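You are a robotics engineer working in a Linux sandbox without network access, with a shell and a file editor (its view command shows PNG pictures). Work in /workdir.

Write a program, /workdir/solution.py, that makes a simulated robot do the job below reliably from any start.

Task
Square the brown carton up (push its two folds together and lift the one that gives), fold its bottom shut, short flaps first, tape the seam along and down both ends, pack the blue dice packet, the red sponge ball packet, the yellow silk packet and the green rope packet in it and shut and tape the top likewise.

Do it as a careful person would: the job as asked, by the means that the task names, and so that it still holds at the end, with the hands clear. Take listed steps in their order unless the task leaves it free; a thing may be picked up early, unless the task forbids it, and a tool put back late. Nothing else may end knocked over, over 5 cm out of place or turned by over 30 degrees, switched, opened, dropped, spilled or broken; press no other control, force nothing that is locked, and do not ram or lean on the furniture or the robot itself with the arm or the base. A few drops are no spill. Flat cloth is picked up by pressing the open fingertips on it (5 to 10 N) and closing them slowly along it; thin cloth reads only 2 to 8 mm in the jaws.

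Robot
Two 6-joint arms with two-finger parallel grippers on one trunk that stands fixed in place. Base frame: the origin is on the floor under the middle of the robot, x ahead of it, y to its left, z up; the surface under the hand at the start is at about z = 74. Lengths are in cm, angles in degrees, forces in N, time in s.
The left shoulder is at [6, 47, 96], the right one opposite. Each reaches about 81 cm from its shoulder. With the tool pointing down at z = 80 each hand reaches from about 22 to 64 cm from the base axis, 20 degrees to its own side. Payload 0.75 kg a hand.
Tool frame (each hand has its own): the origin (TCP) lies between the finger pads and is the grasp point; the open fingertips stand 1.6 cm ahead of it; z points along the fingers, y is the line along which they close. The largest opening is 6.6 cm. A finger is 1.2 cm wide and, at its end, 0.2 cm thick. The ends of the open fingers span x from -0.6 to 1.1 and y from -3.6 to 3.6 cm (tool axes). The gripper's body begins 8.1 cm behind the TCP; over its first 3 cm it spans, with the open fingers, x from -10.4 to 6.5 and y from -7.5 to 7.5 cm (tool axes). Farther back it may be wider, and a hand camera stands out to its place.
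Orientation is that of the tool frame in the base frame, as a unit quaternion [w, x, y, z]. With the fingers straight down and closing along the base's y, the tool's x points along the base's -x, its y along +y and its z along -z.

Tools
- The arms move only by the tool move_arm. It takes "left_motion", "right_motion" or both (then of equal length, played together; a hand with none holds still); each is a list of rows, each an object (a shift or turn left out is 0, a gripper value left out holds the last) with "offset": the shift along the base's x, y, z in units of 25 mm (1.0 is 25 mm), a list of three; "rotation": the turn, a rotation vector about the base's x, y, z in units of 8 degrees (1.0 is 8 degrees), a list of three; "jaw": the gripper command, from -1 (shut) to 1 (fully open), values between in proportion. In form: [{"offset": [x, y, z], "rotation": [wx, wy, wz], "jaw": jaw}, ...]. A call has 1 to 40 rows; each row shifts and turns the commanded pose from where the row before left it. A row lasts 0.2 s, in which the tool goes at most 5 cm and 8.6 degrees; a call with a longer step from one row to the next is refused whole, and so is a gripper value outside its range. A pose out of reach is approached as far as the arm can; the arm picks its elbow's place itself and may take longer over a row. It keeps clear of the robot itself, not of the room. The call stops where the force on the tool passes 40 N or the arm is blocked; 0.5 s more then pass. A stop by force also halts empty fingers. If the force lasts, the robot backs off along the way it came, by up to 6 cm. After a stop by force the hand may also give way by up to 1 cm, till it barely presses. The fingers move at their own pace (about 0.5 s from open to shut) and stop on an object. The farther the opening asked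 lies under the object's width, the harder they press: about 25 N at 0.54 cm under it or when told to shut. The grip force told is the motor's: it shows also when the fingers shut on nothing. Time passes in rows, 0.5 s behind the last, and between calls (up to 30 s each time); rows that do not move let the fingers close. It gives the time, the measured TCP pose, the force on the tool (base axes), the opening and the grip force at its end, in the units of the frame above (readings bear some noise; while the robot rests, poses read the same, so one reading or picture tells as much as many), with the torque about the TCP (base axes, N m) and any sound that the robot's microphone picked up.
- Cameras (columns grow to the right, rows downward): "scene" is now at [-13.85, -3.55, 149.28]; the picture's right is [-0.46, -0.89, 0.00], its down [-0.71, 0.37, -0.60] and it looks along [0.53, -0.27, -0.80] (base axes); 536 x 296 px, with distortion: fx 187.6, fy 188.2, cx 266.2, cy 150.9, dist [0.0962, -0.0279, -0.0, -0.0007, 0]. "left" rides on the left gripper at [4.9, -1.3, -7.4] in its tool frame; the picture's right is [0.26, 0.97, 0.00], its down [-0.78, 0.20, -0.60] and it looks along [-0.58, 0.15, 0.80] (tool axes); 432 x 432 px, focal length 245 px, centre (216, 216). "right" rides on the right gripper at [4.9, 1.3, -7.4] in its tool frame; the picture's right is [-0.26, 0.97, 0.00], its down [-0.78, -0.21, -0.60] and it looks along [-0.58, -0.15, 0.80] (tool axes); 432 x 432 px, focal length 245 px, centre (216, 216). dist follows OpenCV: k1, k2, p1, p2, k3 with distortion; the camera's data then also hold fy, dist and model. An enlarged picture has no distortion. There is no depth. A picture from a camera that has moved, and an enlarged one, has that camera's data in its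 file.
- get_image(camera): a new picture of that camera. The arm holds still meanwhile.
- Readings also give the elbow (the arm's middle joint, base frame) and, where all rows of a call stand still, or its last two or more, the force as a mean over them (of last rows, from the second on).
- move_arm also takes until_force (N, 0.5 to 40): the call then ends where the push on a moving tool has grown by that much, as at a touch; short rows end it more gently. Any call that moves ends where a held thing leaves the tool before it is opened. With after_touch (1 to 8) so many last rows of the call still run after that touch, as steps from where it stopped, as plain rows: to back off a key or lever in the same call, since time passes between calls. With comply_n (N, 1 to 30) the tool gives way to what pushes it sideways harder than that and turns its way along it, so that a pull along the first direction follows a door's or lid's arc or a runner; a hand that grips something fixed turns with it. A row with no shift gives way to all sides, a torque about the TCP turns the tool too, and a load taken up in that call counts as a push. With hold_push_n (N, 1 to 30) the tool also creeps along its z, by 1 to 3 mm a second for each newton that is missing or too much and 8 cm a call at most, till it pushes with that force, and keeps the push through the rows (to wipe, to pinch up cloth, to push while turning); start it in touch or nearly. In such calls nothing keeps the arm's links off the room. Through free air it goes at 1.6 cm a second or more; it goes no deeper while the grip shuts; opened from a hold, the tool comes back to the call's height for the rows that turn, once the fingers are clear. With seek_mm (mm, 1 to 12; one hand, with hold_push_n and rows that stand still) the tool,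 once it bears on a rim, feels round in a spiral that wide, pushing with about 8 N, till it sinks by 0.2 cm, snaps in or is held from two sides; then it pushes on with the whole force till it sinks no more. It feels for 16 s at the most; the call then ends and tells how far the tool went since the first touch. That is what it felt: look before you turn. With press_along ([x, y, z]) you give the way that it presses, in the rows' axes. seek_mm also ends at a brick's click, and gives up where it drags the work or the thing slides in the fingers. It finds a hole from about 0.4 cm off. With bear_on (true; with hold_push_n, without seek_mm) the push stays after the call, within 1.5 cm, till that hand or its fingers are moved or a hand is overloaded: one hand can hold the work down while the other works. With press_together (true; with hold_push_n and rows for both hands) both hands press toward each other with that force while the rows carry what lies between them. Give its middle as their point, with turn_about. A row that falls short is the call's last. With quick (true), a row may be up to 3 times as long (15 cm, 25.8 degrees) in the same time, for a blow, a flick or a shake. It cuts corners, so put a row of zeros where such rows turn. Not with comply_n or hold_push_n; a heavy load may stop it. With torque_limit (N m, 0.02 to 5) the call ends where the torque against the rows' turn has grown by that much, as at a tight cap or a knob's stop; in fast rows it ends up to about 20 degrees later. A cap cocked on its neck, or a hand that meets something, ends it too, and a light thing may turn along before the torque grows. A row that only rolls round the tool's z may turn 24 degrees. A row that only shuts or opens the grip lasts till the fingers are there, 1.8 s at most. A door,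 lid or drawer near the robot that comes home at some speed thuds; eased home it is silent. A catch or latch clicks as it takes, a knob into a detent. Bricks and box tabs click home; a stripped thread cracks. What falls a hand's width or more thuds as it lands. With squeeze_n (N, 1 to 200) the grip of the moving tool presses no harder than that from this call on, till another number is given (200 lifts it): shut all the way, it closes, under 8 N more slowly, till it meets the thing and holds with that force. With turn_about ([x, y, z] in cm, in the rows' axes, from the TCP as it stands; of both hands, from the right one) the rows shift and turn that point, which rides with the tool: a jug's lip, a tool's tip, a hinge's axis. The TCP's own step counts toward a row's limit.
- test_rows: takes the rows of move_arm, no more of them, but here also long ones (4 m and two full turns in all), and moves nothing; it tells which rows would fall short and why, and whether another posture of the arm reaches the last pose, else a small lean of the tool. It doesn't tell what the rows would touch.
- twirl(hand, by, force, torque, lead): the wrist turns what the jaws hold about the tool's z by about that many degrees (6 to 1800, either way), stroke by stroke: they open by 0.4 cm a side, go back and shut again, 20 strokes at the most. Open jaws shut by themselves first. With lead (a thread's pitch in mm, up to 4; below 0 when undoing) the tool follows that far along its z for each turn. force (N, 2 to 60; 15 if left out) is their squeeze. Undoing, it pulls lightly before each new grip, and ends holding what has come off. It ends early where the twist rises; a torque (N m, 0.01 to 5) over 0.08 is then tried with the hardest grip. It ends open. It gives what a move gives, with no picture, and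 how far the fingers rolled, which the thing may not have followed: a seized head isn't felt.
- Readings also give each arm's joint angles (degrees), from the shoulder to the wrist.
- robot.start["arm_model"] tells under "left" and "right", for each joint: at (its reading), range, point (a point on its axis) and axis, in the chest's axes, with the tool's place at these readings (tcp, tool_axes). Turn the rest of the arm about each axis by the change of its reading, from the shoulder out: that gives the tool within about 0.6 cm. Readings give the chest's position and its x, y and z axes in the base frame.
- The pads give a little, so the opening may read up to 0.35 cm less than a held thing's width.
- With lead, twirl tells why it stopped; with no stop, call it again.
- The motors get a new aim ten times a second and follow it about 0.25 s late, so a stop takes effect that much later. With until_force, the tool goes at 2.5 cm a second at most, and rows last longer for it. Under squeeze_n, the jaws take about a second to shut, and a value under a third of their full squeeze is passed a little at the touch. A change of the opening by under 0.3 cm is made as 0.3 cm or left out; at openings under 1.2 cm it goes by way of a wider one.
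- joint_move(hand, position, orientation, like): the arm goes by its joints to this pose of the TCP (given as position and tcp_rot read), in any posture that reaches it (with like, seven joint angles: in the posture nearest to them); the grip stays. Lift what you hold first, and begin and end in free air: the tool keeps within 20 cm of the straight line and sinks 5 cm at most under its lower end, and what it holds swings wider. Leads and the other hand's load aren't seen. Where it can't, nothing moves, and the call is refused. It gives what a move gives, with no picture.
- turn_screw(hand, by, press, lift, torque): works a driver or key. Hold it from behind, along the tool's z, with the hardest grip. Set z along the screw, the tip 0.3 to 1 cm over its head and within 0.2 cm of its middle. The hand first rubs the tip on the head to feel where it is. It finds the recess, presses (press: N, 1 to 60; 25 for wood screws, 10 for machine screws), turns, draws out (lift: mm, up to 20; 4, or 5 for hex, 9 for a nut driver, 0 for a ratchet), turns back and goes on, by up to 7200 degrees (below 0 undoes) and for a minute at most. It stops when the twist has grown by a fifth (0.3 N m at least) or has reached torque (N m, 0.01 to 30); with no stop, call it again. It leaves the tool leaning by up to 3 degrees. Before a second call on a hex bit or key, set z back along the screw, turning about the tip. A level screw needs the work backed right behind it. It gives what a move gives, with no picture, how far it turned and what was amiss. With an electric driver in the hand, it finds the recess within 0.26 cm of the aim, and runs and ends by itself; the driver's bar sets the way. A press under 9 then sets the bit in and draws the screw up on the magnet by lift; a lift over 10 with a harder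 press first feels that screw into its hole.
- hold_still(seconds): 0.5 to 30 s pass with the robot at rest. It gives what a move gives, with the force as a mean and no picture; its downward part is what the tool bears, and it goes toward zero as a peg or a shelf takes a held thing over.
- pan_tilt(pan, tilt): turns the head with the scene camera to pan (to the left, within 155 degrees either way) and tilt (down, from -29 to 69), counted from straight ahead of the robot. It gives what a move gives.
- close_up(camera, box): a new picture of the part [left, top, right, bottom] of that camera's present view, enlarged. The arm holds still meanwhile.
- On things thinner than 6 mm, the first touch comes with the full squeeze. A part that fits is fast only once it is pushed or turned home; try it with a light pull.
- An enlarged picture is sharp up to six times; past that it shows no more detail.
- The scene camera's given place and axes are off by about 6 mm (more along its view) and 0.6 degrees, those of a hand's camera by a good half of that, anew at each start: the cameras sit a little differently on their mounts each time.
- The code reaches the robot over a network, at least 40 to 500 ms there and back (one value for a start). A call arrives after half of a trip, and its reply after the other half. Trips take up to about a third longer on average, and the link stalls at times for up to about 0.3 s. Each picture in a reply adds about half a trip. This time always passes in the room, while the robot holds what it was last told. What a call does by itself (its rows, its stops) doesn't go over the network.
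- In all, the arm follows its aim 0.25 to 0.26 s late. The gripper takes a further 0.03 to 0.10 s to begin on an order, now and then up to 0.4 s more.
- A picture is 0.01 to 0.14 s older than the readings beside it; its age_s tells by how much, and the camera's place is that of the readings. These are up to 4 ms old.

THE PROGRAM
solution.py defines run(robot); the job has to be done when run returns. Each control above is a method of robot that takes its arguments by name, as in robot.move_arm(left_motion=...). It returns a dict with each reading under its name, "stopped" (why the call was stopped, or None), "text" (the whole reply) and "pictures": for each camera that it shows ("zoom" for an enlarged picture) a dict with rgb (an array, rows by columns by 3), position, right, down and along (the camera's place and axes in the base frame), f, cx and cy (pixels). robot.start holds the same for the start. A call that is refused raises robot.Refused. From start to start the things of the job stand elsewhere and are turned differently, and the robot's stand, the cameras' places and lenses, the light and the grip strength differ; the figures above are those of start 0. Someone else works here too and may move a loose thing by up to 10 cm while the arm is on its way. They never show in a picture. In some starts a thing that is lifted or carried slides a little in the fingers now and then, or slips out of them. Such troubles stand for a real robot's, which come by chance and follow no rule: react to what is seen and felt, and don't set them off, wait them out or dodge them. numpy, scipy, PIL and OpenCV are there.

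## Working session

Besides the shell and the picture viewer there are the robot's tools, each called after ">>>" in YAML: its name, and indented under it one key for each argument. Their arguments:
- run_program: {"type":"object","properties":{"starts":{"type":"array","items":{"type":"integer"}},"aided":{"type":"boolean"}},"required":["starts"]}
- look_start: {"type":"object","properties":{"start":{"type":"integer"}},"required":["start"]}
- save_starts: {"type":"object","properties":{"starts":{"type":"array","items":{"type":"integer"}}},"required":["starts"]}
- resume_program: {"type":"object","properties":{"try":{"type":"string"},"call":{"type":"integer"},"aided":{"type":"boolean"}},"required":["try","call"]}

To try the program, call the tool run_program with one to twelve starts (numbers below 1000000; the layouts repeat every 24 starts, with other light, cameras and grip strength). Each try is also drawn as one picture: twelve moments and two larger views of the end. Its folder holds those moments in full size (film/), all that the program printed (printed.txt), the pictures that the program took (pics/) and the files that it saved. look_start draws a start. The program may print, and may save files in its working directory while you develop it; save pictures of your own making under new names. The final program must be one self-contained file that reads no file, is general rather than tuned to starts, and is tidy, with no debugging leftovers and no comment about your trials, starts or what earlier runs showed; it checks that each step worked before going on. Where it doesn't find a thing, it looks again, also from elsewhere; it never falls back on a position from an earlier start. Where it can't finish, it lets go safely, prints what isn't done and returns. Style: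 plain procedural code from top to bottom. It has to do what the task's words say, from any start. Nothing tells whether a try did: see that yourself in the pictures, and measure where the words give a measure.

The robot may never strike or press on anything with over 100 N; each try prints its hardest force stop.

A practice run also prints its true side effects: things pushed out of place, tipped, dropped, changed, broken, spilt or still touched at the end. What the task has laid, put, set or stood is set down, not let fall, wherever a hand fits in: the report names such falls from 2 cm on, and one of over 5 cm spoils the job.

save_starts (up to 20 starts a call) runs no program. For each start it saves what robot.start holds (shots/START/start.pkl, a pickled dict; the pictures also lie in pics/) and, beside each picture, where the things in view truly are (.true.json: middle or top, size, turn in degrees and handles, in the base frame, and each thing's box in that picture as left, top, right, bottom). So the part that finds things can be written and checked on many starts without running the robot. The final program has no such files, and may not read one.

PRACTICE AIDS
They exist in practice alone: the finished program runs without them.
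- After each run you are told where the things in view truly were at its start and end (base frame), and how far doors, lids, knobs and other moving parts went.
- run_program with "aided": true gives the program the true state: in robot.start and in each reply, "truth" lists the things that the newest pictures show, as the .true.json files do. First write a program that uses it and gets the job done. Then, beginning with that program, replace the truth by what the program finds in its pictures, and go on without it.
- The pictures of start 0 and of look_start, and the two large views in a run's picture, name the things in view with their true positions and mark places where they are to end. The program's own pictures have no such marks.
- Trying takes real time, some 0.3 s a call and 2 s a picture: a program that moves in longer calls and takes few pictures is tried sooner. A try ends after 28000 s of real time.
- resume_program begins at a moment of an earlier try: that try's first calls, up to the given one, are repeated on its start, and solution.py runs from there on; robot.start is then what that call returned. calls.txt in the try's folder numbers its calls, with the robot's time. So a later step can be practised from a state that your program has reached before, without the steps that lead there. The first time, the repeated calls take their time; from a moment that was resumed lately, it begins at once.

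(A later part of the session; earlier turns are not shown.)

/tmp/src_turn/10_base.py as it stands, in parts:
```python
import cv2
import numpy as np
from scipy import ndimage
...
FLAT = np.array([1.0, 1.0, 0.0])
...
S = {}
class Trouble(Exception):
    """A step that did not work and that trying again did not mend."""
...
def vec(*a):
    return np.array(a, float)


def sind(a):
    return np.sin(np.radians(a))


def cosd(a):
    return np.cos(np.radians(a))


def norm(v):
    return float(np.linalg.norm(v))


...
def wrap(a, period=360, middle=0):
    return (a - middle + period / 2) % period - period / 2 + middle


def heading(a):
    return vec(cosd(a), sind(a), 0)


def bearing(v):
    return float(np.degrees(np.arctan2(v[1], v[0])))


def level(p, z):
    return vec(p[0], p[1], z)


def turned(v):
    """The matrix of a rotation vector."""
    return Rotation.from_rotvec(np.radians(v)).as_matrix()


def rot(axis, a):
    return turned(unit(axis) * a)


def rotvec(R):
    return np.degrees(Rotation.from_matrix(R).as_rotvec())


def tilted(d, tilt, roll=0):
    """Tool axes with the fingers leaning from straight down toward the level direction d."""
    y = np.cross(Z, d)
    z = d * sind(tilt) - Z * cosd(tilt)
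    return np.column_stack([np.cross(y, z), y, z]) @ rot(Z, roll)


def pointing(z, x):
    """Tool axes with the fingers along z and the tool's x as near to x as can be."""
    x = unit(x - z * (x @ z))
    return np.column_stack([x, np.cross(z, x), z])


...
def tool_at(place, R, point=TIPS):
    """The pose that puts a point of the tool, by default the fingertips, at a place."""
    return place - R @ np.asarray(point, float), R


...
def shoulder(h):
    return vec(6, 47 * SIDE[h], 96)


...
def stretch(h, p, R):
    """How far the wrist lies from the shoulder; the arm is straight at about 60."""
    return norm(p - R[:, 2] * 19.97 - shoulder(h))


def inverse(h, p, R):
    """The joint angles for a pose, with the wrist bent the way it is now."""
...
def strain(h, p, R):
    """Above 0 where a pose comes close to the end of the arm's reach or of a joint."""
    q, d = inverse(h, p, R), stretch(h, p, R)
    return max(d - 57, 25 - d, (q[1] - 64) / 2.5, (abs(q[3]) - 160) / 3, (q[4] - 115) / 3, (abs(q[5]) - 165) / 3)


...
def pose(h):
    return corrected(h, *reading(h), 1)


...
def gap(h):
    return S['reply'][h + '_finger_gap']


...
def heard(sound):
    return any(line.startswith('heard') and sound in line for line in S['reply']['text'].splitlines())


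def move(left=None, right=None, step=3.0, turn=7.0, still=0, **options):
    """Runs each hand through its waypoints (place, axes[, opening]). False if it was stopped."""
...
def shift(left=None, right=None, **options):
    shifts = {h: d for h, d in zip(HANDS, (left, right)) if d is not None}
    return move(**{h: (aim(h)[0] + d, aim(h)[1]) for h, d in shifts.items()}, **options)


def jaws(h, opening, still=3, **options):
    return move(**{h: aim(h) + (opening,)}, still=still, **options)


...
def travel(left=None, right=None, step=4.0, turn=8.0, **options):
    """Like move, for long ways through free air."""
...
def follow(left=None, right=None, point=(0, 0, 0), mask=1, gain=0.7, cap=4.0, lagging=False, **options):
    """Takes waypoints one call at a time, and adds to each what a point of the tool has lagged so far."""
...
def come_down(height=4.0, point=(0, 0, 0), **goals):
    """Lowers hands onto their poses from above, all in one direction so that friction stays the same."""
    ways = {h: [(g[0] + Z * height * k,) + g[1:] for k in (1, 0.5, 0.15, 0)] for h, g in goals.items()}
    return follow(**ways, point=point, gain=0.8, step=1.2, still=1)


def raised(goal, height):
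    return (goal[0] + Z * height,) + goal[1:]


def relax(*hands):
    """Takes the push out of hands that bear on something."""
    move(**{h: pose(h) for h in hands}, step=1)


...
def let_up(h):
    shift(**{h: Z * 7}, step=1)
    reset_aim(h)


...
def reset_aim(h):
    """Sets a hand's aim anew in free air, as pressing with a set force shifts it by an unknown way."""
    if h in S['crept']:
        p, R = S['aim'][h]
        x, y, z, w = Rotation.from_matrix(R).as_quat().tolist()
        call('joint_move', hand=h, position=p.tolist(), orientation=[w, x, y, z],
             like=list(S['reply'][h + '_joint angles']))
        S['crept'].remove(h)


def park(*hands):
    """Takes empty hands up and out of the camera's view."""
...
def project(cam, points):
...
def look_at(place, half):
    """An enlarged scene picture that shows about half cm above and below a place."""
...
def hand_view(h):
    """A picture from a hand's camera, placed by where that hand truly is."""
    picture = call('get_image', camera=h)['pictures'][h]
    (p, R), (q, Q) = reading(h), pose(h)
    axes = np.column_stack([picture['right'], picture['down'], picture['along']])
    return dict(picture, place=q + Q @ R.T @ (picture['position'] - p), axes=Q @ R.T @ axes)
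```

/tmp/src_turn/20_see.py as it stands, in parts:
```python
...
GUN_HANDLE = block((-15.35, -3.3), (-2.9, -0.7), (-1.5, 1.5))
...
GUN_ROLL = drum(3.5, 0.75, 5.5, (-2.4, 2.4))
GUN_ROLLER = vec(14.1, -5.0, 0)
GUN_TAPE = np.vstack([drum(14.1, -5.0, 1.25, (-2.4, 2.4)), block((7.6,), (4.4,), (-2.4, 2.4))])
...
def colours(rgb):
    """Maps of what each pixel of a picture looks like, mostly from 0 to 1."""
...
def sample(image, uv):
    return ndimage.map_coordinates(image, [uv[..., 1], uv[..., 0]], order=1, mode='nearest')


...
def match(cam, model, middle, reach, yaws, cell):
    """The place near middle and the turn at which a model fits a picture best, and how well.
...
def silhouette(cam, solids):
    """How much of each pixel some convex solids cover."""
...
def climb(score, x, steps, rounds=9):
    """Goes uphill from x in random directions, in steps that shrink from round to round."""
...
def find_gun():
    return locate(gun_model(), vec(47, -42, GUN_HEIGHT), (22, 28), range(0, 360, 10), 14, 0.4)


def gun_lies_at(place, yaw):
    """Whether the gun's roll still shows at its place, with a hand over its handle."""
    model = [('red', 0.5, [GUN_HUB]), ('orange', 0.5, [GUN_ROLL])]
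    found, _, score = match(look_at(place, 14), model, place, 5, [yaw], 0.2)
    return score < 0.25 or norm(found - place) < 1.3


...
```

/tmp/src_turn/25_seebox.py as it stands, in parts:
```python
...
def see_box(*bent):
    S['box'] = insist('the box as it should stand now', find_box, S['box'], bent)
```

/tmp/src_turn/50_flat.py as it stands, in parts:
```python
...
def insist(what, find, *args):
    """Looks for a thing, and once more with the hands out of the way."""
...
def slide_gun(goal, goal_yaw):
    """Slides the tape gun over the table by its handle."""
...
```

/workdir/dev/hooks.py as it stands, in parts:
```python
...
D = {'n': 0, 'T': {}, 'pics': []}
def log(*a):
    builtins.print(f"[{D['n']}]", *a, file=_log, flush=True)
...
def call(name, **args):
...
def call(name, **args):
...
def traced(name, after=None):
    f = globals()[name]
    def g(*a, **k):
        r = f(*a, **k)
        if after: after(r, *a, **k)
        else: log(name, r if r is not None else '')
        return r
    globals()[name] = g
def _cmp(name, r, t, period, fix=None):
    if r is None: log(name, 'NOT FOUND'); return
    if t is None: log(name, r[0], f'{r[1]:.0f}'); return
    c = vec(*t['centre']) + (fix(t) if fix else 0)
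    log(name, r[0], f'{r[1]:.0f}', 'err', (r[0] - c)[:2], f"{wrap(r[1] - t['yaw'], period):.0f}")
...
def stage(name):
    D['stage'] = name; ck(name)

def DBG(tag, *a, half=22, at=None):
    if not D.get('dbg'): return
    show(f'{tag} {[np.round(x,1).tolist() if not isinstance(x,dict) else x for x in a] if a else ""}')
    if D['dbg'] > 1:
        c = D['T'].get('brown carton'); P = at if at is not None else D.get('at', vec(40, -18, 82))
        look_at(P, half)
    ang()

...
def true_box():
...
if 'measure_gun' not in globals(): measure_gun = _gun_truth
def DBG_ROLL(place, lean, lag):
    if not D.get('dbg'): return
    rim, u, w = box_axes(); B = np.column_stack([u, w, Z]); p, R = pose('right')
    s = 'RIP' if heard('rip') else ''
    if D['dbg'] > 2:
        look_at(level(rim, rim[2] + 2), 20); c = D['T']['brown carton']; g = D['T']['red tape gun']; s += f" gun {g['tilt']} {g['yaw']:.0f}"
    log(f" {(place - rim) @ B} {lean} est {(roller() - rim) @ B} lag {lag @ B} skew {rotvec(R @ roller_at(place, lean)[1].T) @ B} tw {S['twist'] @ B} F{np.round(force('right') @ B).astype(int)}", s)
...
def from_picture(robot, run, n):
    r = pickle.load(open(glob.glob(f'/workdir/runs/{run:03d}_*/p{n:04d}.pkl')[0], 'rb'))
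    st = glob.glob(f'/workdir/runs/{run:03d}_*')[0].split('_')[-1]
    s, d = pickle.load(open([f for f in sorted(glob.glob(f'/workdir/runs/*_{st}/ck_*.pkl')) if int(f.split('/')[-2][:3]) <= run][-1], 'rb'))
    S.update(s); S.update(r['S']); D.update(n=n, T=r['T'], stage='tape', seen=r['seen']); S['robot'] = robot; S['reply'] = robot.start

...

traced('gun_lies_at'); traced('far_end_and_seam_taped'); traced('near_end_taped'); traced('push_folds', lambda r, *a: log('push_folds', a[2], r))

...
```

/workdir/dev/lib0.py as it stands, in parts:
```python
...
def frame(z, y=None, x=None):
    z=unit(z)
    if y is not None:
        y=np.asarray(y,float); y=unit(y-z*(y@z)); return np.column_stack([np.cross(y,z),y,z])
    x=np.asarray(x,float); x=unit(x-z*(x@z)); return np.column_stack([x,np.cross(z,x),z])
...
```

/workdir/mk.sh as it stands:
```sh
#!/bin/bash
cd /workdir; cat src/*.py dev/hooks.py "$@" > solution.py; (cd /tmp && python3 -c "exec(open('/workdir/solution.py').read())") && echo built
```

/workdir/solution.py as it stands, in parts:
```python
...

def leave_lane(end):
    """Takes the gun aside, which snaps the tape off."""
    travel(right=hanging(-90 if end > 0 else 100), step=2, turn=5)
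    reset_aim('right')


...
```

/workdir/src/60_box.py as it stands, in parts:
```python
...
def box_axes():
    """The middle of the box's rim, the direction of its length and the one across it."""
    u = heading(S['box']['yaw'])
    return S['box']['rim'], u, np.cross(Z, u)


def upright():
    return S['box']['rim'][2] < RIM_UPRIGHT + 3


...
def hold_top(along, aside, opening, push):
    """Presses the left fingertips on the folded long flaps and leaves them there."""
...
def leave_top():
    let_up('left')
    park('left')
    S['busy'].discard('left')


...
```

```bash
cd /workdir; cat src/80_pack.py src/90_run.py; cat src/50_flat.py
```

```text
# ---------------------------------------------------------------- packing

# The corner of the box that each packet goes to, along and across it. The two low ones share an end.
CORNERS = {'yellow': (1, 1), 'blue': (1, -1), 'red': (-1, 1), 'green': (-1, -1)}
BOX_FLOOR = TABLE + 0.75


def handover_place():
    """The spot beside the tray where the left hand sets packets down for the right one, and their heading there."""
    def cost(p):
        yaw = bearing(p - shoulder('left'))
        faults = [1.5 - clearance(S['tray'], p, yaw, (5.5, 4)), S['edge'] + 7 - p[0],
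                  strain('left', p, tilted(heading(yaw), 30)) / 3, strain('right', p, tilted(heading(yaw), 8)) + 1]
        return np.maximum(faults, 0).sum() - 0.05 * p[1]

    p = min((vec(x, y, TABLE + 2.5) for x in range(30, 46) for y in range(-22, 1)), key=cost)
    return level(p, TABLE), bearing(p - shoulder('left'))


def grip_height(name):
    """How far above a packet's middle the jaws take it."""
    height = PACKETS[name][2]
    return max(height - 0.9, 2.1) - height / 2


def floor_at(place):
    return TRAY_FLOOR if clearance([place], *S['tray place'], (10.5, 13.5)) < 0 else TABLE


def packet_near(h, name, place, yaw):
    """A packet as a hand's camera sees it near a place, or None."""
    cam = hand_view(h)
    place, yaw, _ = match(cam, packet_model(name), place, 4, yaw + np.arange(-30, 31, 6), 0.2)
    place, yaw, score = match(cam, packet_model(name), place, 1, yaw + np.arange(-5, 5.1, 1), 0.1)
    return (place, yaw) if score > 0.45 else None


def holds(h, name):
    return abs(gap(h) - PACKETS[name][1]) < 0.9


def pick(h, name, found, grip):
    """Looks at a packet from close by, takes it in the pose that grip gives and lifts it. True if it is held."""
    def back(k, aside=0.0):
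        p, R = grip(*found)
        return p - R[:, 2] * k + R[:, 0] * aside, R, min(6.6, PACKETS[name][1] + 1.9)

    travel(**{h: [(level(back(8)[0], 97),) + back(8)[1:], back(8, 2.5)]}, still=1)
    seen = packet_near(h, name, *found)
    if seen is None or norm(seen[0] - found[0]) > 2.5:
        return False
    found = seen
    follow(**{h: [back(k) for k in (6.5, 5.5, 4.5)]}, gain=0.8, step=1.2, still=1)
    seen = packet_near(h, name, *found)
    if seen is None or abs((seen[0] - found[0]) @ back(0)[1][:, 1]) > 0.8 or norm(seen[0] - found[0]) > 1.8:
        return False
    follow(**{h: [back(k) for k in (3, 1.2, 0)]}, gain=0.8, step=1.2, still=1, lagging=True)
    DBG('down', at=found[0], half=14)
    jaws(h, 0, 4)
    if not holds(h, name):
        jaws(h, 6.6)
    shift(**{h: Z * 3}, step=1)
    shift(**{h: Z * 7}, step=2)
    return holds(h, name)


def set_down(h, name, goal, height):
    """Lowers a held packet from a height onto its place and lets go."""
    follow(**{h: [raised(goal, z) for z in (height, height - 1.5, 3, 1.5)]}, gain=0.8, step=1.2, still=1)
    shift(**{h: Z * (goal[0] - pose(h)[0])[2]}, step=0.4, until_force=14)
    DBG('set', at=goal[0], half=20)
    jaws(h, PACKETS[name][1] + 1.1)
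    shift(**{h: -goal[1][:, 2] * 4}, step=1)


def fetch(name, found):
    """Brings a packet to the handover spot with the left hand."""
    spot, spot_yaw = S['handover']

    def taking(option, place, yaw):
        tilt, twist, lean, back = option
        yaw = wrap(yaw, 180, bearing(place - shoulder('left')))
        side = np.sign(wrap(bearing(place - shoulder('left')) - yaw))
        d = heading(yaw + side * twist)
        return place + Z * grip_height(name) - heading(yaw) * back, rot(d, side * lean) @ tilted(d, tilt)

    def leaving(option):
        height = PACKETS[name][2] / 2 + grip_height(name)
        return spot + Z * height - heading(spot_yaw) * option[3], tilted(heading(spot_yaw), option[0])

    options = [(tilt, 0, 0, 0) for tilt in range(20, 41, 4)] + [(40 + 6 * k, 15 * k, 12 * k, 2 * min(1, 2 * k)) for k in np.linspace(0.1, 1, 10)]
    option = easiest('left', options, lambda o: [taking(o, *found), leaving(o)])
    DBG('fetch', option)
    held = pick('left', name, found, lambda *packet: taking(option, *packet))
    if held:
        travel(left=raised(leaving(option), 9), step=3, turn=6)
        if holds('left', name):
            set_down('left', name, leaving(option), 7)
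    park('left')
    return held


def put_in(name, found):
    """Takes a packet with the right hand and sets it down in its corner of the box."""
    rim, u, w = box_axes()
    (along, across), (length, width, height) = CORNERS[name], PACKETS[name]
    goal = (level(rim + u * along * 3.8 + w * across * 3, BOX_FLOOR + height / 2 + grip_height(name) + 0.6),
            rot(u, across * 14) @ tilted(-along * u, -8))

    def taking(turn, place, yaw):
        d = heading(wrap(yaw, 180, turn))
        return place + Z * grip_height(name) + d * (6.15 - length / 2), tilted(d, -8)

    turn = easiest('right', (found[1], found[1] + 180), lambda t: [taking(t, *found)])
    if pick('right', name, found, lambda *packet: taking(turn, *packet)):
        shift(right=Z * (99 - aim('right')[0][2]), step=2)
        travel(right=raised(goal, 21), step=3, turn=6)
        if holds('right', name):
            set_down('right', name, goal, 11)
            shift(right=Z * 16, step=2)
            S['packed'].add(name)
    park('right')


def room_by_box(p, R):
    """How far a hand's body stays clear of the open box and its flaps."""
    body = p + block((-10.4, -2, 6.5), (-7.5, 0, 7.5), (-8.1, -11)) @ R.T
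    low = np.vstack([body[body[:, 2] < RIM_UPRIGHT + 8.5], p + R @ vec(0, 5, 0), p - R @ vec(0, 5, 0)])
    return clearance(low, S['box']['rim'], S['box']['yaw'], (11.5, 12))


def look_for_packet(name, place):
    """Finds a packet near a place, or else anywhere on the table."""
    found = find_packet(name, place, 11, floor_at(place)) or insist(
        f'the {name} packet', find_packet, name, vec(44, -5, 0), (26, 38), TABLE)
    if floor_at(found[0]) != floor_at(place):
        found = find_packet(name, found[0], 3, floor_at(found[0])) or found
    return found


def pack():
    S['handover'] = handover_place()
    move_box(vec(42, S['handover'][0][1] - 21.5, 0), ACROSS, 3)
    for name in sorted(PACKETS, key=lambda n: norm(S['packets'][n][0] - shoulder('left'))):
        place = S['packets'][name][0]
        for _ in range(8):
            if name in S['packed']:
                break
            place, yaw = look_for_packet(name, place)
            straight = place, tilted(heading(yaw), 0)
            if floor_at(place) == TABLE and strain('right', *straight) < -0.3 and room_by_box(*straight) > -1:
                put_in(name, (place, yaw))
            elif fetch(name, (place, yaw)):
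                place = S['handover'][0]
        if name not in S['packed']:
            raise Trouble(f'I cannot get the {name} packet into the box')
    see_box()


# ---------------------------------------------------------------- the job

def begin(robot):
    S.update(robot=robot, reply=robot.start, lens=np.zeros(6), offsets={h: np.zeros(6) for h in HANDS}, busy=set(),
             crept=set(), packed=set())
    S['aim'] = {h: reading(h) for h in HANDS}
    park(*HANDS)
    call('pan_tilt', pan=-15, tilt=48)
    S['scene'] = call('get_image', camera='scene')['pictures']['scene']


# ---------------------------------------------------------------- making room

def outline(place, yaw, x, y):
    """Points round a level rectangle."""
    corners = np.array([(x[0], y[0], 0), (x[1], y[0], 0), (x[1], y[1], 0), (x[0], y[1], 0)], float)
    sides = [np.linspace(a, b, 12, endpoint=False) for a, b in zip(corners, np.roll(corners, -1, 0))]
    return place + np.vstack(sides) @ rot(Z, yaw).T


def gun_points(place, yaw):
    return place + np.vstack([GUN_ROLL, GUN_HANDLE, GUN_ROLLER, GUN_ROLLER / 2]) @ rot(Z, yaw).T


def clearance(points, place, yaw, half):
    """How far the nearest point lies outside a level rectangle; below 0 inside it."""
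    over = np.abs((points - place) @ rot(Z, yaw))[:, :2] - half
    return (np.linalg.norm(np.maximum(over, 0), axis=1) + np.minimum(over.max(1), 0)).min()


def survey():
    """Finds the table's edge, the packets, the tray and the gun."""
    cam = look_at(vec(45, -15, TABLE), 34)
    maps = colours(cam['rgb'])
    S['wood'] = vec(*[np.median(plan_view(cam, maps[k], vec(45, -25, TABLE), (30, 80), 0.5)) for k in 'rb'])
    S['glow'] = np.median(plan_view(cam, maps['light'], vec(45, -25, TABLE), (30, 80), 0.5))
    S['edge'] = find_table_edge(cam)
    S['gun'] = S['gun home'] = insist('the tape gun', find_gun)
    S['packets'] = {name: insist(f'the {name} packet', find_packet, name, vec(46, 10, 0), (24, 26), TRAY_FLOOR)
                    for name in PACKETS}
    middle = level(np.mean([place for place, _ in S['packets'].values()], 0), TRAY_FLOOR)
    yaw = S['packets']['yellow'][1] + np.arange(-18, 19, 6)
    S['tray place'] = insist('the tray', locate, tray_model(), middle, 5, yaw, 16, 0.1)
    S['tray'] = outline(*S['tray place'], (-10.5, 10.5), (-13.5, 13.5))


def insist(what, find, *args):
    """Looks for a thing, and once more with the hands out of the way."""
    found = find(*args)
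    if found is None:
        park(*[h for h in HANDS if h not in S['busy']])
        found = find(*args)
    if found is None:
        raise Trouble(f'I cannot find {what}')
    return found


def slide_gun(goal, goal_yaw):
    """Slides the tape gun over the table by its handle."""
    for _ in range(3):
        place, yaw = S['gun'] = insist('the tape gun', find_gun)
        if norm(place - goal) < 1.5 and abs(wrap(yaw - goal_yaw)) < 8:
            return

        def grip(t):
            a = yaw + wrap(goal_yaw - yaw) * t
            return place + (goal - place) * t + rot(Z, a) @ vec(-7, -1.8, 0), tilted(heading(a), 0)

        travel(right=raised(grip(0), 12) + (6.0,))
        come_down(6, right=grip(0))
        jaws('right', 0, 4)
        if gap('right') > 1:
            follow(right=[grip(t) for t in (0.3, 0.6, 0.9, 1, 1)], mask=FLAT, step=1)
        jaws('right', 6)
        relax('right')
        park('right')
    S['gun'] = insist('the tape gun', find_gun)


def make_room():
    """Slides the gun to the right where the carton needs its place or the wrist could not take it."""
    place, yaw = S['gun']
    place = vec(np.clip(place[0], 42, 56), min(place[1], S['tray'][:, 1].min() - 52), place[2])
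    S['gun rest'] = place, bearing(place - shoulder('right')) + 22
    if norm(place - S['gun'][0]) > 2 or not -8 < wrap(yaw - S['gun rest'][1]) < 25:
        slide_gun(*S['gun rest'])
    S['gun rest'] = S['gun']


# ---------------------------------------------------------------- squaring the carton up

FLAT_HALF = vec(18.6, 12.5)


def fold_finger(u, tilt):
    """Axes of a hand at a fold: it closes along u and leans that way, with the camera's mount out of the way."""
    return pointing(u * sind(tilt) - Z * cosd(tilt), np.cross(u, Z))


def flat_penalty(place, yaw, things, packets):
    """How badly a flat carton at this place suits the hands that square it up; 0 is good."""
    u = heading(yaw)
    fold = level(place - u * 18.6, TABLE)
    faults = [1.5 - clearance(things, place, yaw, FLAT_HALF),
              -clearance(things, place, yaw, (21.5, 4.5)),
              -clearance(packets, fold, yaw, (7.5, 12.5)),
              strain('left', *tool_at(fold + u, fold_finger(u, 27))) + 1,
              S['edge'] + 6.5 - fold[0], 35 - fold[0], fold[0] - S['edge'] - 25,
              (abs(wrap(yaw + 90)) - 8) / 4]
    return np.maximum(faults, 0).sum()


def drag_flat(place, yaw, goal, goal_yaw, things):
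    """Drags the flat carton under the open fingertips. It only turns while it slides, so the way zigzags."""
    turn = np.clip(wrap(goal_yaw - yaw), -110, 110)
    roll = wrap(yaw + turn / 2 + 90, 180, 20) - yaw - turn / 2
    legs = int(abs(turn) / 10) + 1
    way = []
    for k in range(legs + 1):
        p, a = place + (goal - place) * k / legs, yaw + turn * k / legs
        if 0 < k < legs:
            p = max((p + vec(2.5 * (-1) ** k, d, 0) for d in (0, -1, 1, -2, 2, -4, 4, -6, 6)),
                    key=lambda q: min(2, clearance(things, q, a, FLAT_HALF)))
        way.append(tool_at(level(p, TABLE + 1), tilted(heading(a + roll), 0)))
    travel(right=raised(way[0], 9) + (6.6,))
    come_down(right=raised(way[0], 1))
    height = aim('right')[0][2] - way[0][0][2]
    follow(right=[raised(w, height) for w in way[:1] + way + way[-1:]], mask=FLAT, gain=0.5, cap=2,
           step=0.8, turn=3, still=3, hold_push_n=8)
    park('right')


def place_flat():
    """Brings the flat carton to where both hands reach its folds."""
    things = np.vstack([S['tray'], gun_points(*S['gun'])])
    packets = np.vstack([outline(p, a, (-PACKETS[n][0] / 2, PACKETS[n][0] / 2), (-2, 2))
                         for n, (p, a) in S['packets'].items()])
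    place, yaw = insist('the flat carton', find_flat)
    goals = [(vec(x, y, place[2]), a) for x in range(34, 48) for y in range(-38, -8) for a in (-94, -89, -84)]
    goal, goal_yaw = min(goals, key=lambda g: 0.005 * norm(g[0] - place) + sum(
        flat_penalty(g[0] + vec(d, d, 0), g[1], things, packets) for d in (-0.7, 0.7)))
    for _ in range(5):
        if flat_penalty(place, yaw, things, packets) < flat_penalty(goal, goal_yaw, things, packets) + 0.6:
            break
        drag_flat(place, yaw, goal, goal_yaw, things)
        place, yaw = insist('the flat carton', find_flat)
    return place, yaw


def push_folds(place, yaw, squeeze):
    """Pushes the two folds together, lifts the right one and bends the tube past square, as it springs back.

    The carton only gives when it is pushed between its two layers. So each hand leans on the table
    with one edge of its fingertips, which holds the other edge at the height of the fold.
    Gives the middle of the tube, or None if it stayed flat.
    """
    u = heading(yaw)
    edges = {'left': TIPS - vec(0, 0.2, 0), 'right': TIPS + vec(0, 1.2, 0)}

    def tip(h):
        return pose(h)[0] + pose(h)[1] @ edges[h]

    def span():
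        return norm(tip('right') - tip('left'))

    left = tool_at(level(place - u * 19.8, TABLE), fold_finger(u, 27), edges['left'])
    right = tool_at(level(place + u * 20.2, TABLE + 0.9), fold_finger(u, -22), edges['right'])
    travel(left=raised(left, 12) + (0,), right=raised(right, 12) + (2.0,))
    come_down(left=raised(left, 1.8), right=raised(right, 1.8))
    touch_down('left', 3.5, 12)
    touch_down('right', 3.5, 20)
    shift(left=-Z * 0.5, step=0.5)
    for _ in range(6):
        if (tip('left') - place) @ u > -18.8:
            break
        shift(left=u * 0.8, step=0.4, still=1)
    for _ in range(14):
        if force('right') @ u > squeeze or span() < 35:
            break
        shift(right=-u * 0.7, step=0.4, still=1)
    hinges = {'left': tip('left') + u * 22.3, 'right': level(tip('right') - u * 15, TABLE + 0.3)}
    flat, lag = span(), (pose('right')[0] - aim('right')[0]) @ u
    DBG('squeezed', flat, lag)

    def right_at(slope, radius):
        spot = hinges['right'] + (u * cosd(slope) + Z * sind(slope)) * radius
        return tool_at(spot, fold_finger(u, np.interp(slope, (38, 84), (-22, -12))), edges['right'])

    def left_at(slope, radius, tilt):
        spot = hinges['left'] + (Z * sind(slope) - u * cosd(slope)) * radius
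        return tool_at(spot, fold_finger(u, tilt), edges['left'])

    def both(*points):
        return {'left': [left_at(*w[:3]) for w in points], 'right': [right_at(*w[3:]) for w in points]}

    move(right=[raised(aim('right'), 3.5), right_at(28, 14.4 - lag / 2), right_at(41, 13.8)], step=0.5)
    DBG(40, flat - span())
    gave = flat > 35 and 0.45 < flat - span() < 3.5
    if gave:
        follow(**both((6, 21.3, 29, 46, 14.1), (9, 21.3, 40, 54, 14.3), (15, 21.6, 52, 68, 14.5),
                      (22, 21.8, 58, 84, 14.7), (29, 22, 60, 97, 14.8), (34, 22, 62, 105, 14.8)),
               mask=Z, cap=2.5, step=0.6, turn=2)
        DBG(135, span())
        call('hold_still', seconds=25)
        move(**both((28, 22.3, 58, 95, 15), (17, 22.3, 52, 86, 15), (9, 22.3, 41, 80, 15.2), (4, 22.8, 32, 72, 17)),
             step=0.8, turn=3)
        DBG('back')
    else:
        move(right=[right_at(a, 14.5) for a in (25, 12, 4)], step=0.8)
    shift(left=Z - u * 2.5, right=u * 2, step=0.8)
    shift(left=Z * 12 - u * 8, right=Z * 3 + u * 3)
    park(*HANDS)
    return level(hinges['right'] - u * 11.2, TABLE) if gave else None


def square_up():
    for squeeze in (18, 21, 24, 16, 21, 27):
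        place, yaw = place_flat()
        middle = push_folds(place, yaw, squeeze)
        if middle is not None:
            S['box'] = find_box({'rim': level(middle, TABLE + 7.85), 'yaw': wrap(yaw, 360, -90), 'skew': 0.0,
                                 'flaps': np.zeros(4), 'lying': True, 'taped': False})
            if S['box']:
                return
    raise Trouble('the carton stays flat')
```

```bash
cd /workdir; cp -r src /tmp/src_119; cat > src/70_tape.py <<'E'


# ---------------------------------------------------------------- taping

# For a strip that starts at the far end (1) or the near one (-1): how far from the gun's middle the jaws take the
# handle, the hand's roll on it, and how far the lifted gun then swivels. For the far end the handle comes to bear on
# the hand; for the near one it has to swing clear of it, or the wrist could not get there.
GUN_GRIPS = {1: (5.4, 180, 44), -1: (10.2, 0, 82)}

# Tries at a strip: how far to the left of the seam, how far down the end, and the torque that presses the roller on.
STRIPS = ((-0.4, 5.4, 1.0), (-0.9, 6.0, 1.3), (0.3, 5.0, 0.8), (-0.4, 6.3, 1.1))


class Dropped(Trouble):
    """The tape gun has left the jaws."""


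def gun_in_hand(swivel, slide=0.0, depth=0.0, twist=0.0):
    """The roller's middle and the gun's axes in the right tool's frame."""
    back, roll, _ = GUN_GRIPS[S['end']]
    G = rot(Z, roll - 180) @ rot(vec(0, 1, 0), -swivel) @ rot(Z, twist) @ np.diag([1.0, -1.0, -1.0])
    return G @ (GUN_ROLLER - vec(slide - back, -1.8, depth - 0.7)), G


def measure_gun():
    """Finds how the gun sits in the jaws, from its red handle and its orange tape."""
    p, R = pose('right')
    cam = look_at(p + R @ S['grip'][0] * 0.3, 17)
    maps = colours(cam['rgb'])
    clear = 1 - maps['robot']
    red, orange = (2 * maps['red'] - 1) * clear, (2 * np.maximum(maps['orange'], maps['red']) - 1) * clear
    area = (cam['f'] / norm(p - cam['place'])) ** 2
    loose = vec(20, 1, 1, 1.2)

    def score(x):
        roller, G = gun_in_hand(*x)
        handle, *tape = (p + (roller + (solid - GUN_ROLLER) @ G.T) @ R.T for solid in (GUN_HANDLE, GUN_ROLL, GUN_TAPE))
        fit = (silhouette(cam, [handle]) * red).sum() + (silhouette(cam, tape) * orange).sum()
        return fit / area - 0.5 * norm((x - S['seat']) / loose) ** 2

    first = max((S['seat'] + vec(a, 0, 0, 0) for a in range(-25, 26, 2)), key=score)
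    S['seat'], best = climb(score, first, vec(2, 0.7, 0.5, 1.5))
    S['grip'] = gun_in_hand(*S['seat'])
    return best


def hanging(lined_up):
    """The right hand's pose beside the box, with the gun hanging turned for its strip or as it was picked up."""
    p = vec(38, S['box']['rim'][1] - 31, 105)
    roll = -85 if lined_up else GUN_GRIPS[S['end']][1] - 20
    return p, tilted(heading(bearing(p - shoulder('right'))), 0, roll)


def gun_grip(place, yaw):
    back, roll, _ = GUN_GRIPS[S['end']]
    return place + rot(Z, yaw) @ vec(-back, -1.8, -0.7), tilted(heading(yaw), 5, roll)


def holds_gun():
    return 1.4 < gap('right') < 3


def take_gun():
    """Takes the tape gun by its handle and lets it swivel down as it is lifted."""
    for _ in range(4):
        place, yaw = insist('the tape gun', find_gun)
        if max(strain('right', *gun_grip(place, yaw)), abs(wrap(yaw - S['gun rest'][1])) - 20) > 0:
            slide_gun(*S['gun rest'])
            place, yaw = S['gun']
        grip = gun_grip(place, yaw)
        travel(right=raised(grip, 14) + (5.3,))
        follow(right=[raised(grip, z) for z in (11, 9)], step=1.2, still=1)
        S['gun'] = gun_near(place, yaw) or (place, yaw)
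        come_down(5, right=gun_grip(*S['gun']))
        jaws('right', 0, 6)
        DBG('gripped', at=grip[0])
        if holds_gun() and gun_lies_at(place, yaw):
            S['busy'].add('right')
            S['seat'] = vec(GUN_GRIPS[S['end']][2], 0, 0, 0)
            S['grip'] = gun_in_hand(*S['seat'])
            shift(right=Z * 8, step=1, still=3)
            shift(right=Z * 18, step=2, still=3)
            travel(right=hanging(False), step=2, turn=5)
            return
        let_gun_go()
    raise Trouble('I cannot take the tape gun')


def let_gun_go():
    jaws('right', 5.6)
    relax('right')
    shift(right=Z * 12, step=2)
    park('right')
    S['busy'].discard('right')


def put_gun_back():
    """Sets the gun's head down first and draws the handle down after it."""
    p, R = gun_grip(*S['gun'])
    length = GUN_GRIPS[S['end']][0] + 14.4 - S['seat'][1]
    travel(right=hanging(False))
    way = [(p + heading(S['gun'][1]) * length * (1 - cosd(a)) + Z * (length * sind(a) + 0.5), R)
           for a in np.linspace(min(90, S['seat'][0] + 10), 9, 7)]
    travel(right=raised(way[0], 2), step=2, turn=5)
    move(right=way + [(p + Z * 1.5, R)], step=1, still=2)
    move(right=(p, R), step=0.3, until_force=12)
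    DBG('laid', at=p)
    let_gun_go()


def roller():
    p, R = pose('right')
    return p + R @ S['grip'][0]


def roller_at(place, lean, cant=0.0):
    """The right hand's pose for a place of the roller.

    That is counted from the middle of the rim: toward the end where the strip starts, to the left and up.
    The handle leans the way that the strip runs, and cants to the right. Pressing on a wall cocks it in
    the jaws, which the hand makes up for there.
    """
    rim, u, w = box_axes()
    out, (roller, G) = u * S['end'], S['grip']
    gun = rot(u, cant) @ rot(-w * S['end'], lean) @ np.column_stack([-Z, out, -w * S['end']])
    gun = gun @ rot(vec(1, 0, 0), 4 if place[2] < 0.5 else 0)
    return tool_at(rim + np.column_stack([out, w, Z]) @ place, gun @ G.T, roller)


def roll_along(way, lean, cant=0.0, push=0.0, **options):
    """Leads the roller through some places, with the hand's lag made up for.

    The push aims beyond the wall. In that direction the soft wrist is left to give way, which presses the roller on.
    """
    _, u, w = box_axes()
    for place in way:
        if not holds_gun():
            raise Dropped('the tape gun slipped out of the jaws')
        p, R = roller_at(vec(*place) - vec(push, 0, 0), lean, cant)
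        goal = p + R @ S['grip'][0]
        move(right=tool_at(goal + S['lag'], turned(S['twist']) @ R, S['grip'][0]), step=0.6, turn=2.5, **options)
        miss, askew = goal - roller(), rotvec(R @ pose('right')[1].T)
        if push:
            miss = u * (u @ (p - pose('right')[0])) + w * (w @ miss) / 2 + Z * miss[2]
            askew -= w * (w @ askew)
        S['lag'] = np.clip(S['lag'] + 0.6 * miss * (FLAT if 'hold_push_n' in options else 1), -4, 4)
        S['twist'] = np.clip(S['twist'] + 0.6 * askew, -12, 12)
        DBG_ROLL(vec(*place), lean, push)


def roll_up_end(aside, depth, torque):
    """Starts a strip well down an end of the box and rolls it up to the rim. Gives the lean, cant and push there."""
    lean = 3 if upright() else -1 if S['end'] > 0 else -3
    height = S['end'] - 1

    def load():
        return -S['end'] * box_axes()[2] @ S['reply']['right_torque']

    S.update(lag=np.zeros(3), twist=np.zeros(3))
    travel(right=hanging(True))
    travel(right=roller_at(vec(15.5, -18, height + 2), lean, 8), step=2, turn=5)
    measure_gun()
    cant = next((k for k in range(10) if stretch('right', *roller_at(vec(12.6, 0, -1), lean, k)) < 58
                 and inverse('right', *roller_at(vec(12.6, 0, -1), lean, k))[4] < 119), 10)
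    DBG('cant', cant)
    move(right=roller_at(vec(15.5, aside, height), lean, cant + 3), step=2, still=2)
    roll_along([(15.5, aside, height)] * 2, lean, cant + 2)
    measure_gun()
    roll_along([(14.8, aside, z) for z in (height - 1, -3.5, 1 - depth, -depth)], lean, cant)
    for push in np.arange(-1, 5.7, 0.6):
        roll_along([(12.6, aside, -depth)], lean, cant, push, still=2)
        if load() > torque - 0.15:
            break
    for z in np.linspace(-depth, -0.7, 7)[1:]:
        roll_along([(12.6, aside, z)], lean, cant, push, still=2)
        push = np.clip(push + np.clip(torque - load(), -0.4, 0.4), 0.3, 6)
    return lean, cant, push


def roll_along_seam(aside, lean, cant, push):
    """Goes on from the far end over the rim and along the seam. The left hand makes way for it halfway."""
    press = {'hold_push_n': 6, 'press_along': [0, 0, -1]}
    roll_along([(12.6, aside, 0)], lean + 3, cant, push / 2)
    S['lag'] *= vec(0.5, 0.5, 1)
    roll_along([(12.4, aside, 1.5)], 7, cant)
    roll_along([(11.6, aside, 3)], 11, cant / 2)
    roll_along([(10.8, aside, 4)], 15)
    measure_gun()

    # The roller may slip off while it presses the tape on the rim, so it is set down once more behind that.
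    roll_along([(10.6, aside, z) for z in (3.3, 2.3)], 15)
    roll_along([(10.6, aside, 1.6)], 15, still=9, **press)
    roll_along([(10.6, aside, 5), (9, aside, 4.5), (9, aside, 3.3), (9, aside, 2.3)], 15)
    roll_along([(9, aside, 1.6)], 15, still=9, **press)
    roll_along([(x, aside, 1.6) for x in (8, 6.8, 5.2)], 15, **press)
    let_up('left')
    hold_top(0, 5.5, 0, 10)
    measure_gun()
    top = roller()[2]
    for x in (3.2, 1.3, -0.6, -2.5, -4.4, -6.3, -8.2, -9.4, -10.3):
        roll_along([(x, aside, 1.6)], 15, **press)
        if roller()[2] < top - 0.6:
            break
    S['box']['strip'] = True


def leave_lane():
    """Takes the gun off the box and aside, which snaps the tape off."""
    rim, u, w = box_axes()
    if roller()[2] > rim[2] - 0.1 and abs((roller() - rim) @ u) < 12.5 and S['box'].get('strip') == 'rolling':
        pass


def lay_strip(end, seam, aside, depth, torque):
    """Tapes one end of the box, and the seam after it if asked. Taking the gun aside snaps the tape off."""
    S['end'] = end
    if 'left' not in S['busy']:
        hold_top(*((-4.5, 0, 6.6, 18) if end > 0 else (2, 2.5, 6.6, 17)))
    see_box()
    _, u, w = box_axes()
    take_gun()
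    try:
        lean, cant, push = roll_up_end(aside, depth, torque)
        if seam:
            roll_along_seam(aside, lean, cant, push)
            shift(right=Z * 10, step=1)
        else:
            shift(right=u * end * (push + 3) - Z * 0.5, step=1)
        shift(right=-w * 18, step=1.5)
        travel(right=hanging(True), step=2, turn=5)
        reset_aim('right')
        put_gun_back()
    except Dropped:
        let_gun_go()
    leave_top()
    see_box()


def shows_tape(cam, first, last, plain):
    """Whether a picture shows tape from one point of the box to another, going by the card on both sides."""
    maps, w = colours(cam['rgb']), box_axes()[2]
    line = np.linspace(first, last, int(norm(last - first) * 3))
    left, *lane, right = (sample(maps['r'] - maps['b'], project(cam, line + w * k)) for k in (4.8, 1, -1, -4.8))
    log('   taped', np.round(100 * (np.mean(lane, 0) - np.minimum(left, right))).astype(int)[::max(1, len(line) // 14)])
    return (np.mean(lane, 0) - np.minimum(left, right)).min() > plain


def is_taped(end, seam):
    """Looks at the seam or at an end. On the upright box the tape there has to meet the bottom's."""
    rim, u, w = box_axes()
    tail = [rim + u * end * 11.4 - Z * depth for depth in (1, 6 if upright() else 4.7)]
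    if seam:
        return shows_tape(look_at(rim - u * 3, 14), rim + u * 10.2 + Z * 0.2, rim - u * 10.2 + Z * 0.2, 0.3)
    if end < 0:
        return shows_tape(look_at(rim - u * 3, 14), *tail, 0.3)
    R = pointing(w * cosd(35) - Z * sind(35), u)
    travel(right=[(rim + u * 15.5 - w * k + Z * z, R) for k, z in ((15, 12), (7, 2))], still=2)
    cam = hand_view('right')
    shift(right=Z * 10 - w * 8)
    park('right')
    return shows_tape(cam, *tail, 0.11)


def tape_seam():
    """Tapes the flaps that the left hand holds down.

    The jaws can only press the roller on an end with the gun hanging, so each end gets a strip that starts there.
    """
    for end, seam in ((1, True), (1, False), (-1, False)):
        tries = list(STRIPS)
        while 'left' in S['busy'] or not is_taped(end, seam):
            if not tries:
                raise Trouble('the tape does not stick all the way')
            lay_strip(end, seam, *tries.pop(0))
    S['box']['taped'] = True
E
python3 - <<'E'
p='/workdir/src/70_tape.py'; s=open(p).read()
a=s.index('def leave_lane'); b=s.index('def lay_strip'); s=s[:a]+s[b:]; open(p,'w').write(s)
p='/workdir/src/20_see.py'; s=open(p).read()
s=s.replace('''def gun_lies_at(''','''def gun_near(place, yaw):
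    """The gun as the right hand's camera sees it from above its handle, or None."""
    cam = hand_view('right')
    model = [('red', 1, [GUN_HANDLE])]
    found, yaw, _ = match(cam, model, place, 3, yaw + np.arange(-6, 7, 3), 0.2)
    found, yaw, score = match(cam, model, found, 1, yaw + np.arange(-2, 2.1), 0.12)
    log('     score', round(score, 2))
    return (found, yaw) if score > 0.45 and norm(found - place) < 2.5 else None


def gun_lies_at(''')
open(p,'w').write(s)
p='/workdir/src/10_base.py'; s=open(p).read()
s=s.replace('''        call('joint_move', hand=h, position=p.tolist(), orientation=[w, x, y, z],
             like=list(S['reply'][h + '_joint angles']))
        S['crept'].remove(h)''','''        with suppress(S['robot'].Refused):
            call('joint_move', hand=h, position=p.tolist(), orientation=[w, x, y, z],
                 like=list(S['reply'][h + '_joint angles']))
            S['crept'].remove(h)''')
s=s.replace("import cv2\n","from contextlib import suppress\n\nimport cv2\n",1)
open(p,'w').write(s)
p='/workdir/dev/hooks.py'; s=open(p).read()
s=s.replace("traced('gun_lies_at'); traced('far_end_and_seam_taped'); traced('near_end_taped');","traced('gun_lies_at', lambda r, *a: r or log('gun moved')); traced('is_taped', lambda r, *a: log('is_taped', a, r)); traced('gun_near', lambda r, *a: _cmp('gun near', r, D['T'].get('red tape gun'), 360));")
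a=s.rindex("def DBG_ROLL")
s=s[:a]+'''def gun_yaw(u):
    g = D['T']['red tape gun']; G = pose('right')[1] @ S['grip'][1]; dd = vec(*g['centre']) - vec(*g['handles'][0])
    def res(x):
        A = turned(x) @ G
        return np.r_[(A @ vec(9.3, 1.8, 0) - dd) / 0.05, (np.degrees(np.arccos(abs(A[2, 2]))) - min(g['tilt'], 180 - g['tilt'])) / 0.4, wrap(bearing(A[:, 0]) - g['yaw']) * norm(A[:2, 0]) / 0.1]
    return turned(least_squares(res, np.zeros(3)).x) @ G, vec(*g['centre'])
def DBG_ROLL(place, lean, push):
    rim, u, w = box_axes(); e = S['end']
    s = ''.join(k[0].upper() for k in ('rip', 'snap') if heard(k)); T = -e * w @ S['reply']['right_torque']
    if not D.get('dbg'):
        if push and place[2] < 0: D.setdefault('roll', []).append(f"{place[2]:.0f}:{T:.1f}{s}")
        elif D.get('roll'): log('wall', *D.pop('roll'))
        if -1 < place[2] < -0.5 and push: log('wall', e, *D.pop('roll'), f'push {push:.1f}')
        return
    if place[0] > 13 and place[2] > -5: return
    look_at(level(rim, rim[2] + 4), 24); t = true_box(); ut = heading(t['yaw']); A, c = gun_yaw(ut); B = np.column_stack([ut * e, np.cross(Z, ut), Z]); g = pose('right')[1].T @ A
    log(f"{place[[0, 2]]} p{push:.1f} e{(roller() - rim) @ np.column_stack([u * e, w, Z])} T{(c + A @ GUN_ROLLER - t['rim']) @ B} l{np.degrees(np.arcsin(A[:, 0] @ B[:, 0])):.0f} c{np.degrees(np.arcsin(A[:, 0] @ B[:, 1])):.0f} y{np.degrees(np.arcsin(A[:, 2] @ B[:, 0])):.0f} q{S['reply']['right_joint angles'][5]:.0f} g{gap('right'):.2f} M{T:.2f}", *([f"b{(t['rim'] - rim)[:2]}"] if norm(t['rim'] - rim) > 1.2 else []), s)
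'''
open(p,'w').write(s)
E
cat > dev/x1.py <<'E'
def run(robot):
    from_picture(robot,117,454); D['dbg']=1; S['box']['strip']=True
    lay_strip(-1,False,*STRIPS[0]); is_taped(-1,False); find_gun(); stage('flip')
E
./mk.sh dev/x1.py
```

```text
built
```

>>> resume_program:
  try: "117_start4"
  call: 454
  aided: true

```text
start 4: the program ran to its end; ended at 946 s after 89 calls; force stops 0; side effects: none; picture: runs/120_start4/film.png
truly, at the start (base frame, cm): blue dice packet middle [50.9, 4.5, 76.0], turned 3.0 degrees; brown carton inside top [34.7, -18.7, 81.8], turned -8.0 degrees; red sponge ball packet middle [45.3, 11.0, 76.5], turned -2.0 degrees; yellow silk packet middle [50.3, 17.6, 75.8], turned 2.0 degrees; green rope packet middle [46.2, 23.8, 76.3], turned -3.0 degrees; brown carton left bottom flap middle [30.7, -22.3, 74.8], turned to 0.0 degrees (shut 90.0, open 0.0); brown carton front bottom flap middle [34.1, -23.1, 74.2], turned to 0.0 degrees (shut 90.0, open 0.0); brown carton left wall middle [31.8, -13.9, 74.8], turned to 2.0 degrees (shut 90.0, open 0.0); brown carton back bottom flap middle [49.0, -25.1, 75.1], turned to 0.0 degrees (shut 90.0, open 0.0); brown carton back wall middle [50.2, -16.3, 75.1], turned to 178.0 degrees (shut 90.0, open 0.0); brown carton left top flap middle [33.0, -5.4, 74.8], turned to 0.0 degrees (shut 90.0, open 0.0); brown carton front top flap middle [36.5, -5.5, 74.2], turned to 0.0 degrees (shut 90.0, open 0.0); brown carton back top flap middle [51.3, -7.5, 75.1], turned to 0.0 degrees (shut 90.0, open 0.0); red tape gun middle [44.4, -43.8, 76.9], turned 17.0 degrees; stock tray middle [48.3, 14.0, 74.6], turned 0.0 degrees; carton leaflet middle [74.7, -12.8, 87.3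], turned -89.0 degrees
truly, at the end (base frame, cm): brown carton middle [38.0, -24.8, 86.6], turned -10.0 degrees; blue dice packet middle [50.9, 4.5, 76.0], turned 3.0 degrees; brown carton inside top [39.4, -17.3, 91.1], turned -10.0 degrees; red sponge ball packet middle [45.3, 11.0, 76.5], turned -2.0 degrees; yellow silk packet middle [50.3, 17.6, 75.8], turned 2.0 degrees; green rope packet middle [46.2, 23.8, 76.3], turned -3.0 degrees; brown carton front bottom flap middle [38.7, -21.1, 91.7], turned to 90.3 degrees (shut 90.0, open 0.0); red tape gun middle [48.6, -51.2, 76.9], turned 11.0 degrees; brown carton left bottom flap middle [32.0, -15.9, 90.6], turned to 101.1 degrees (shut 90.0, open 0.0); brown carton front top flap middle [38.0, -24.8, 77.8], turned to 0.2 degrees (shut 90.0, open 0.0); brown carton left wall middle [28.3, -15.3, 86.6], turned to 90.9 degrees (shut 90.0, open 0.0); red t-shirt middle [59.4, 42.7, 79.0], its own corners (two of the hem, then the upper outer ends) [[55.1, 32.8, 74.6], [56.9, 36.0, 74.5], [63.4, 33.0, 77.4], [61.9, 33.0, 74.8]], the middle of its top edge [61.6, 48.5, 82.3], 12% lying open; brown carton back bottom flap middle [39.8, -13.4, 91.7], turned to 90.9 degrees (shut 90.0, open 0.0); washing basket middle [60.0, 43.0, 78.2], turned -180.0 degrees; brown carton left top flap middle [28.3, -15.3, 78.2], turned to 0.0 degrees (shut 90.0, open 0.0)
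truly, parts that move: brown carton left bottom flap turns from 90 (shut) to 0 (open) degrees: 0 at the start, 0 to 101.1 on the way, 101.1 at the end; brown carton front bottom flap turns from 90 (shut) to 0 (open) degrees: 0 at the start, 0 to 90.6 on the way, 90.3 at the end; brown carton left wall turns from 90 (shut) to 0 (open) degrees: 2 at the start, 2 to 91 on the way, 90.9 at the end; brown carton back bottom flap turns from 90 (shut) to 0 (open) degrees: 0 at the start, 0 to 90.9 on the way, 90.9 at the end; brown carton back wall turns from 90 (shut) to 0 (open) degrees: 178 at the start, 89 to 178 on the way, 89.1 at the end; brown carton left top flap turns from 90 (shut) to 0 (open) degrees: 0 at the start, 0 to 0 on the way, 0 at the end; brown carton front top flap turns from 90 (shut) to 0 (open) degrees: 0 at the start, 0 to 0.3 on the way, 0.2 at the end; brown carton back top flap turns from 90 (shut) to 0 (open) degrees: 0 at the start, 0 to 2.1 on the way, 1.9 at the end
```

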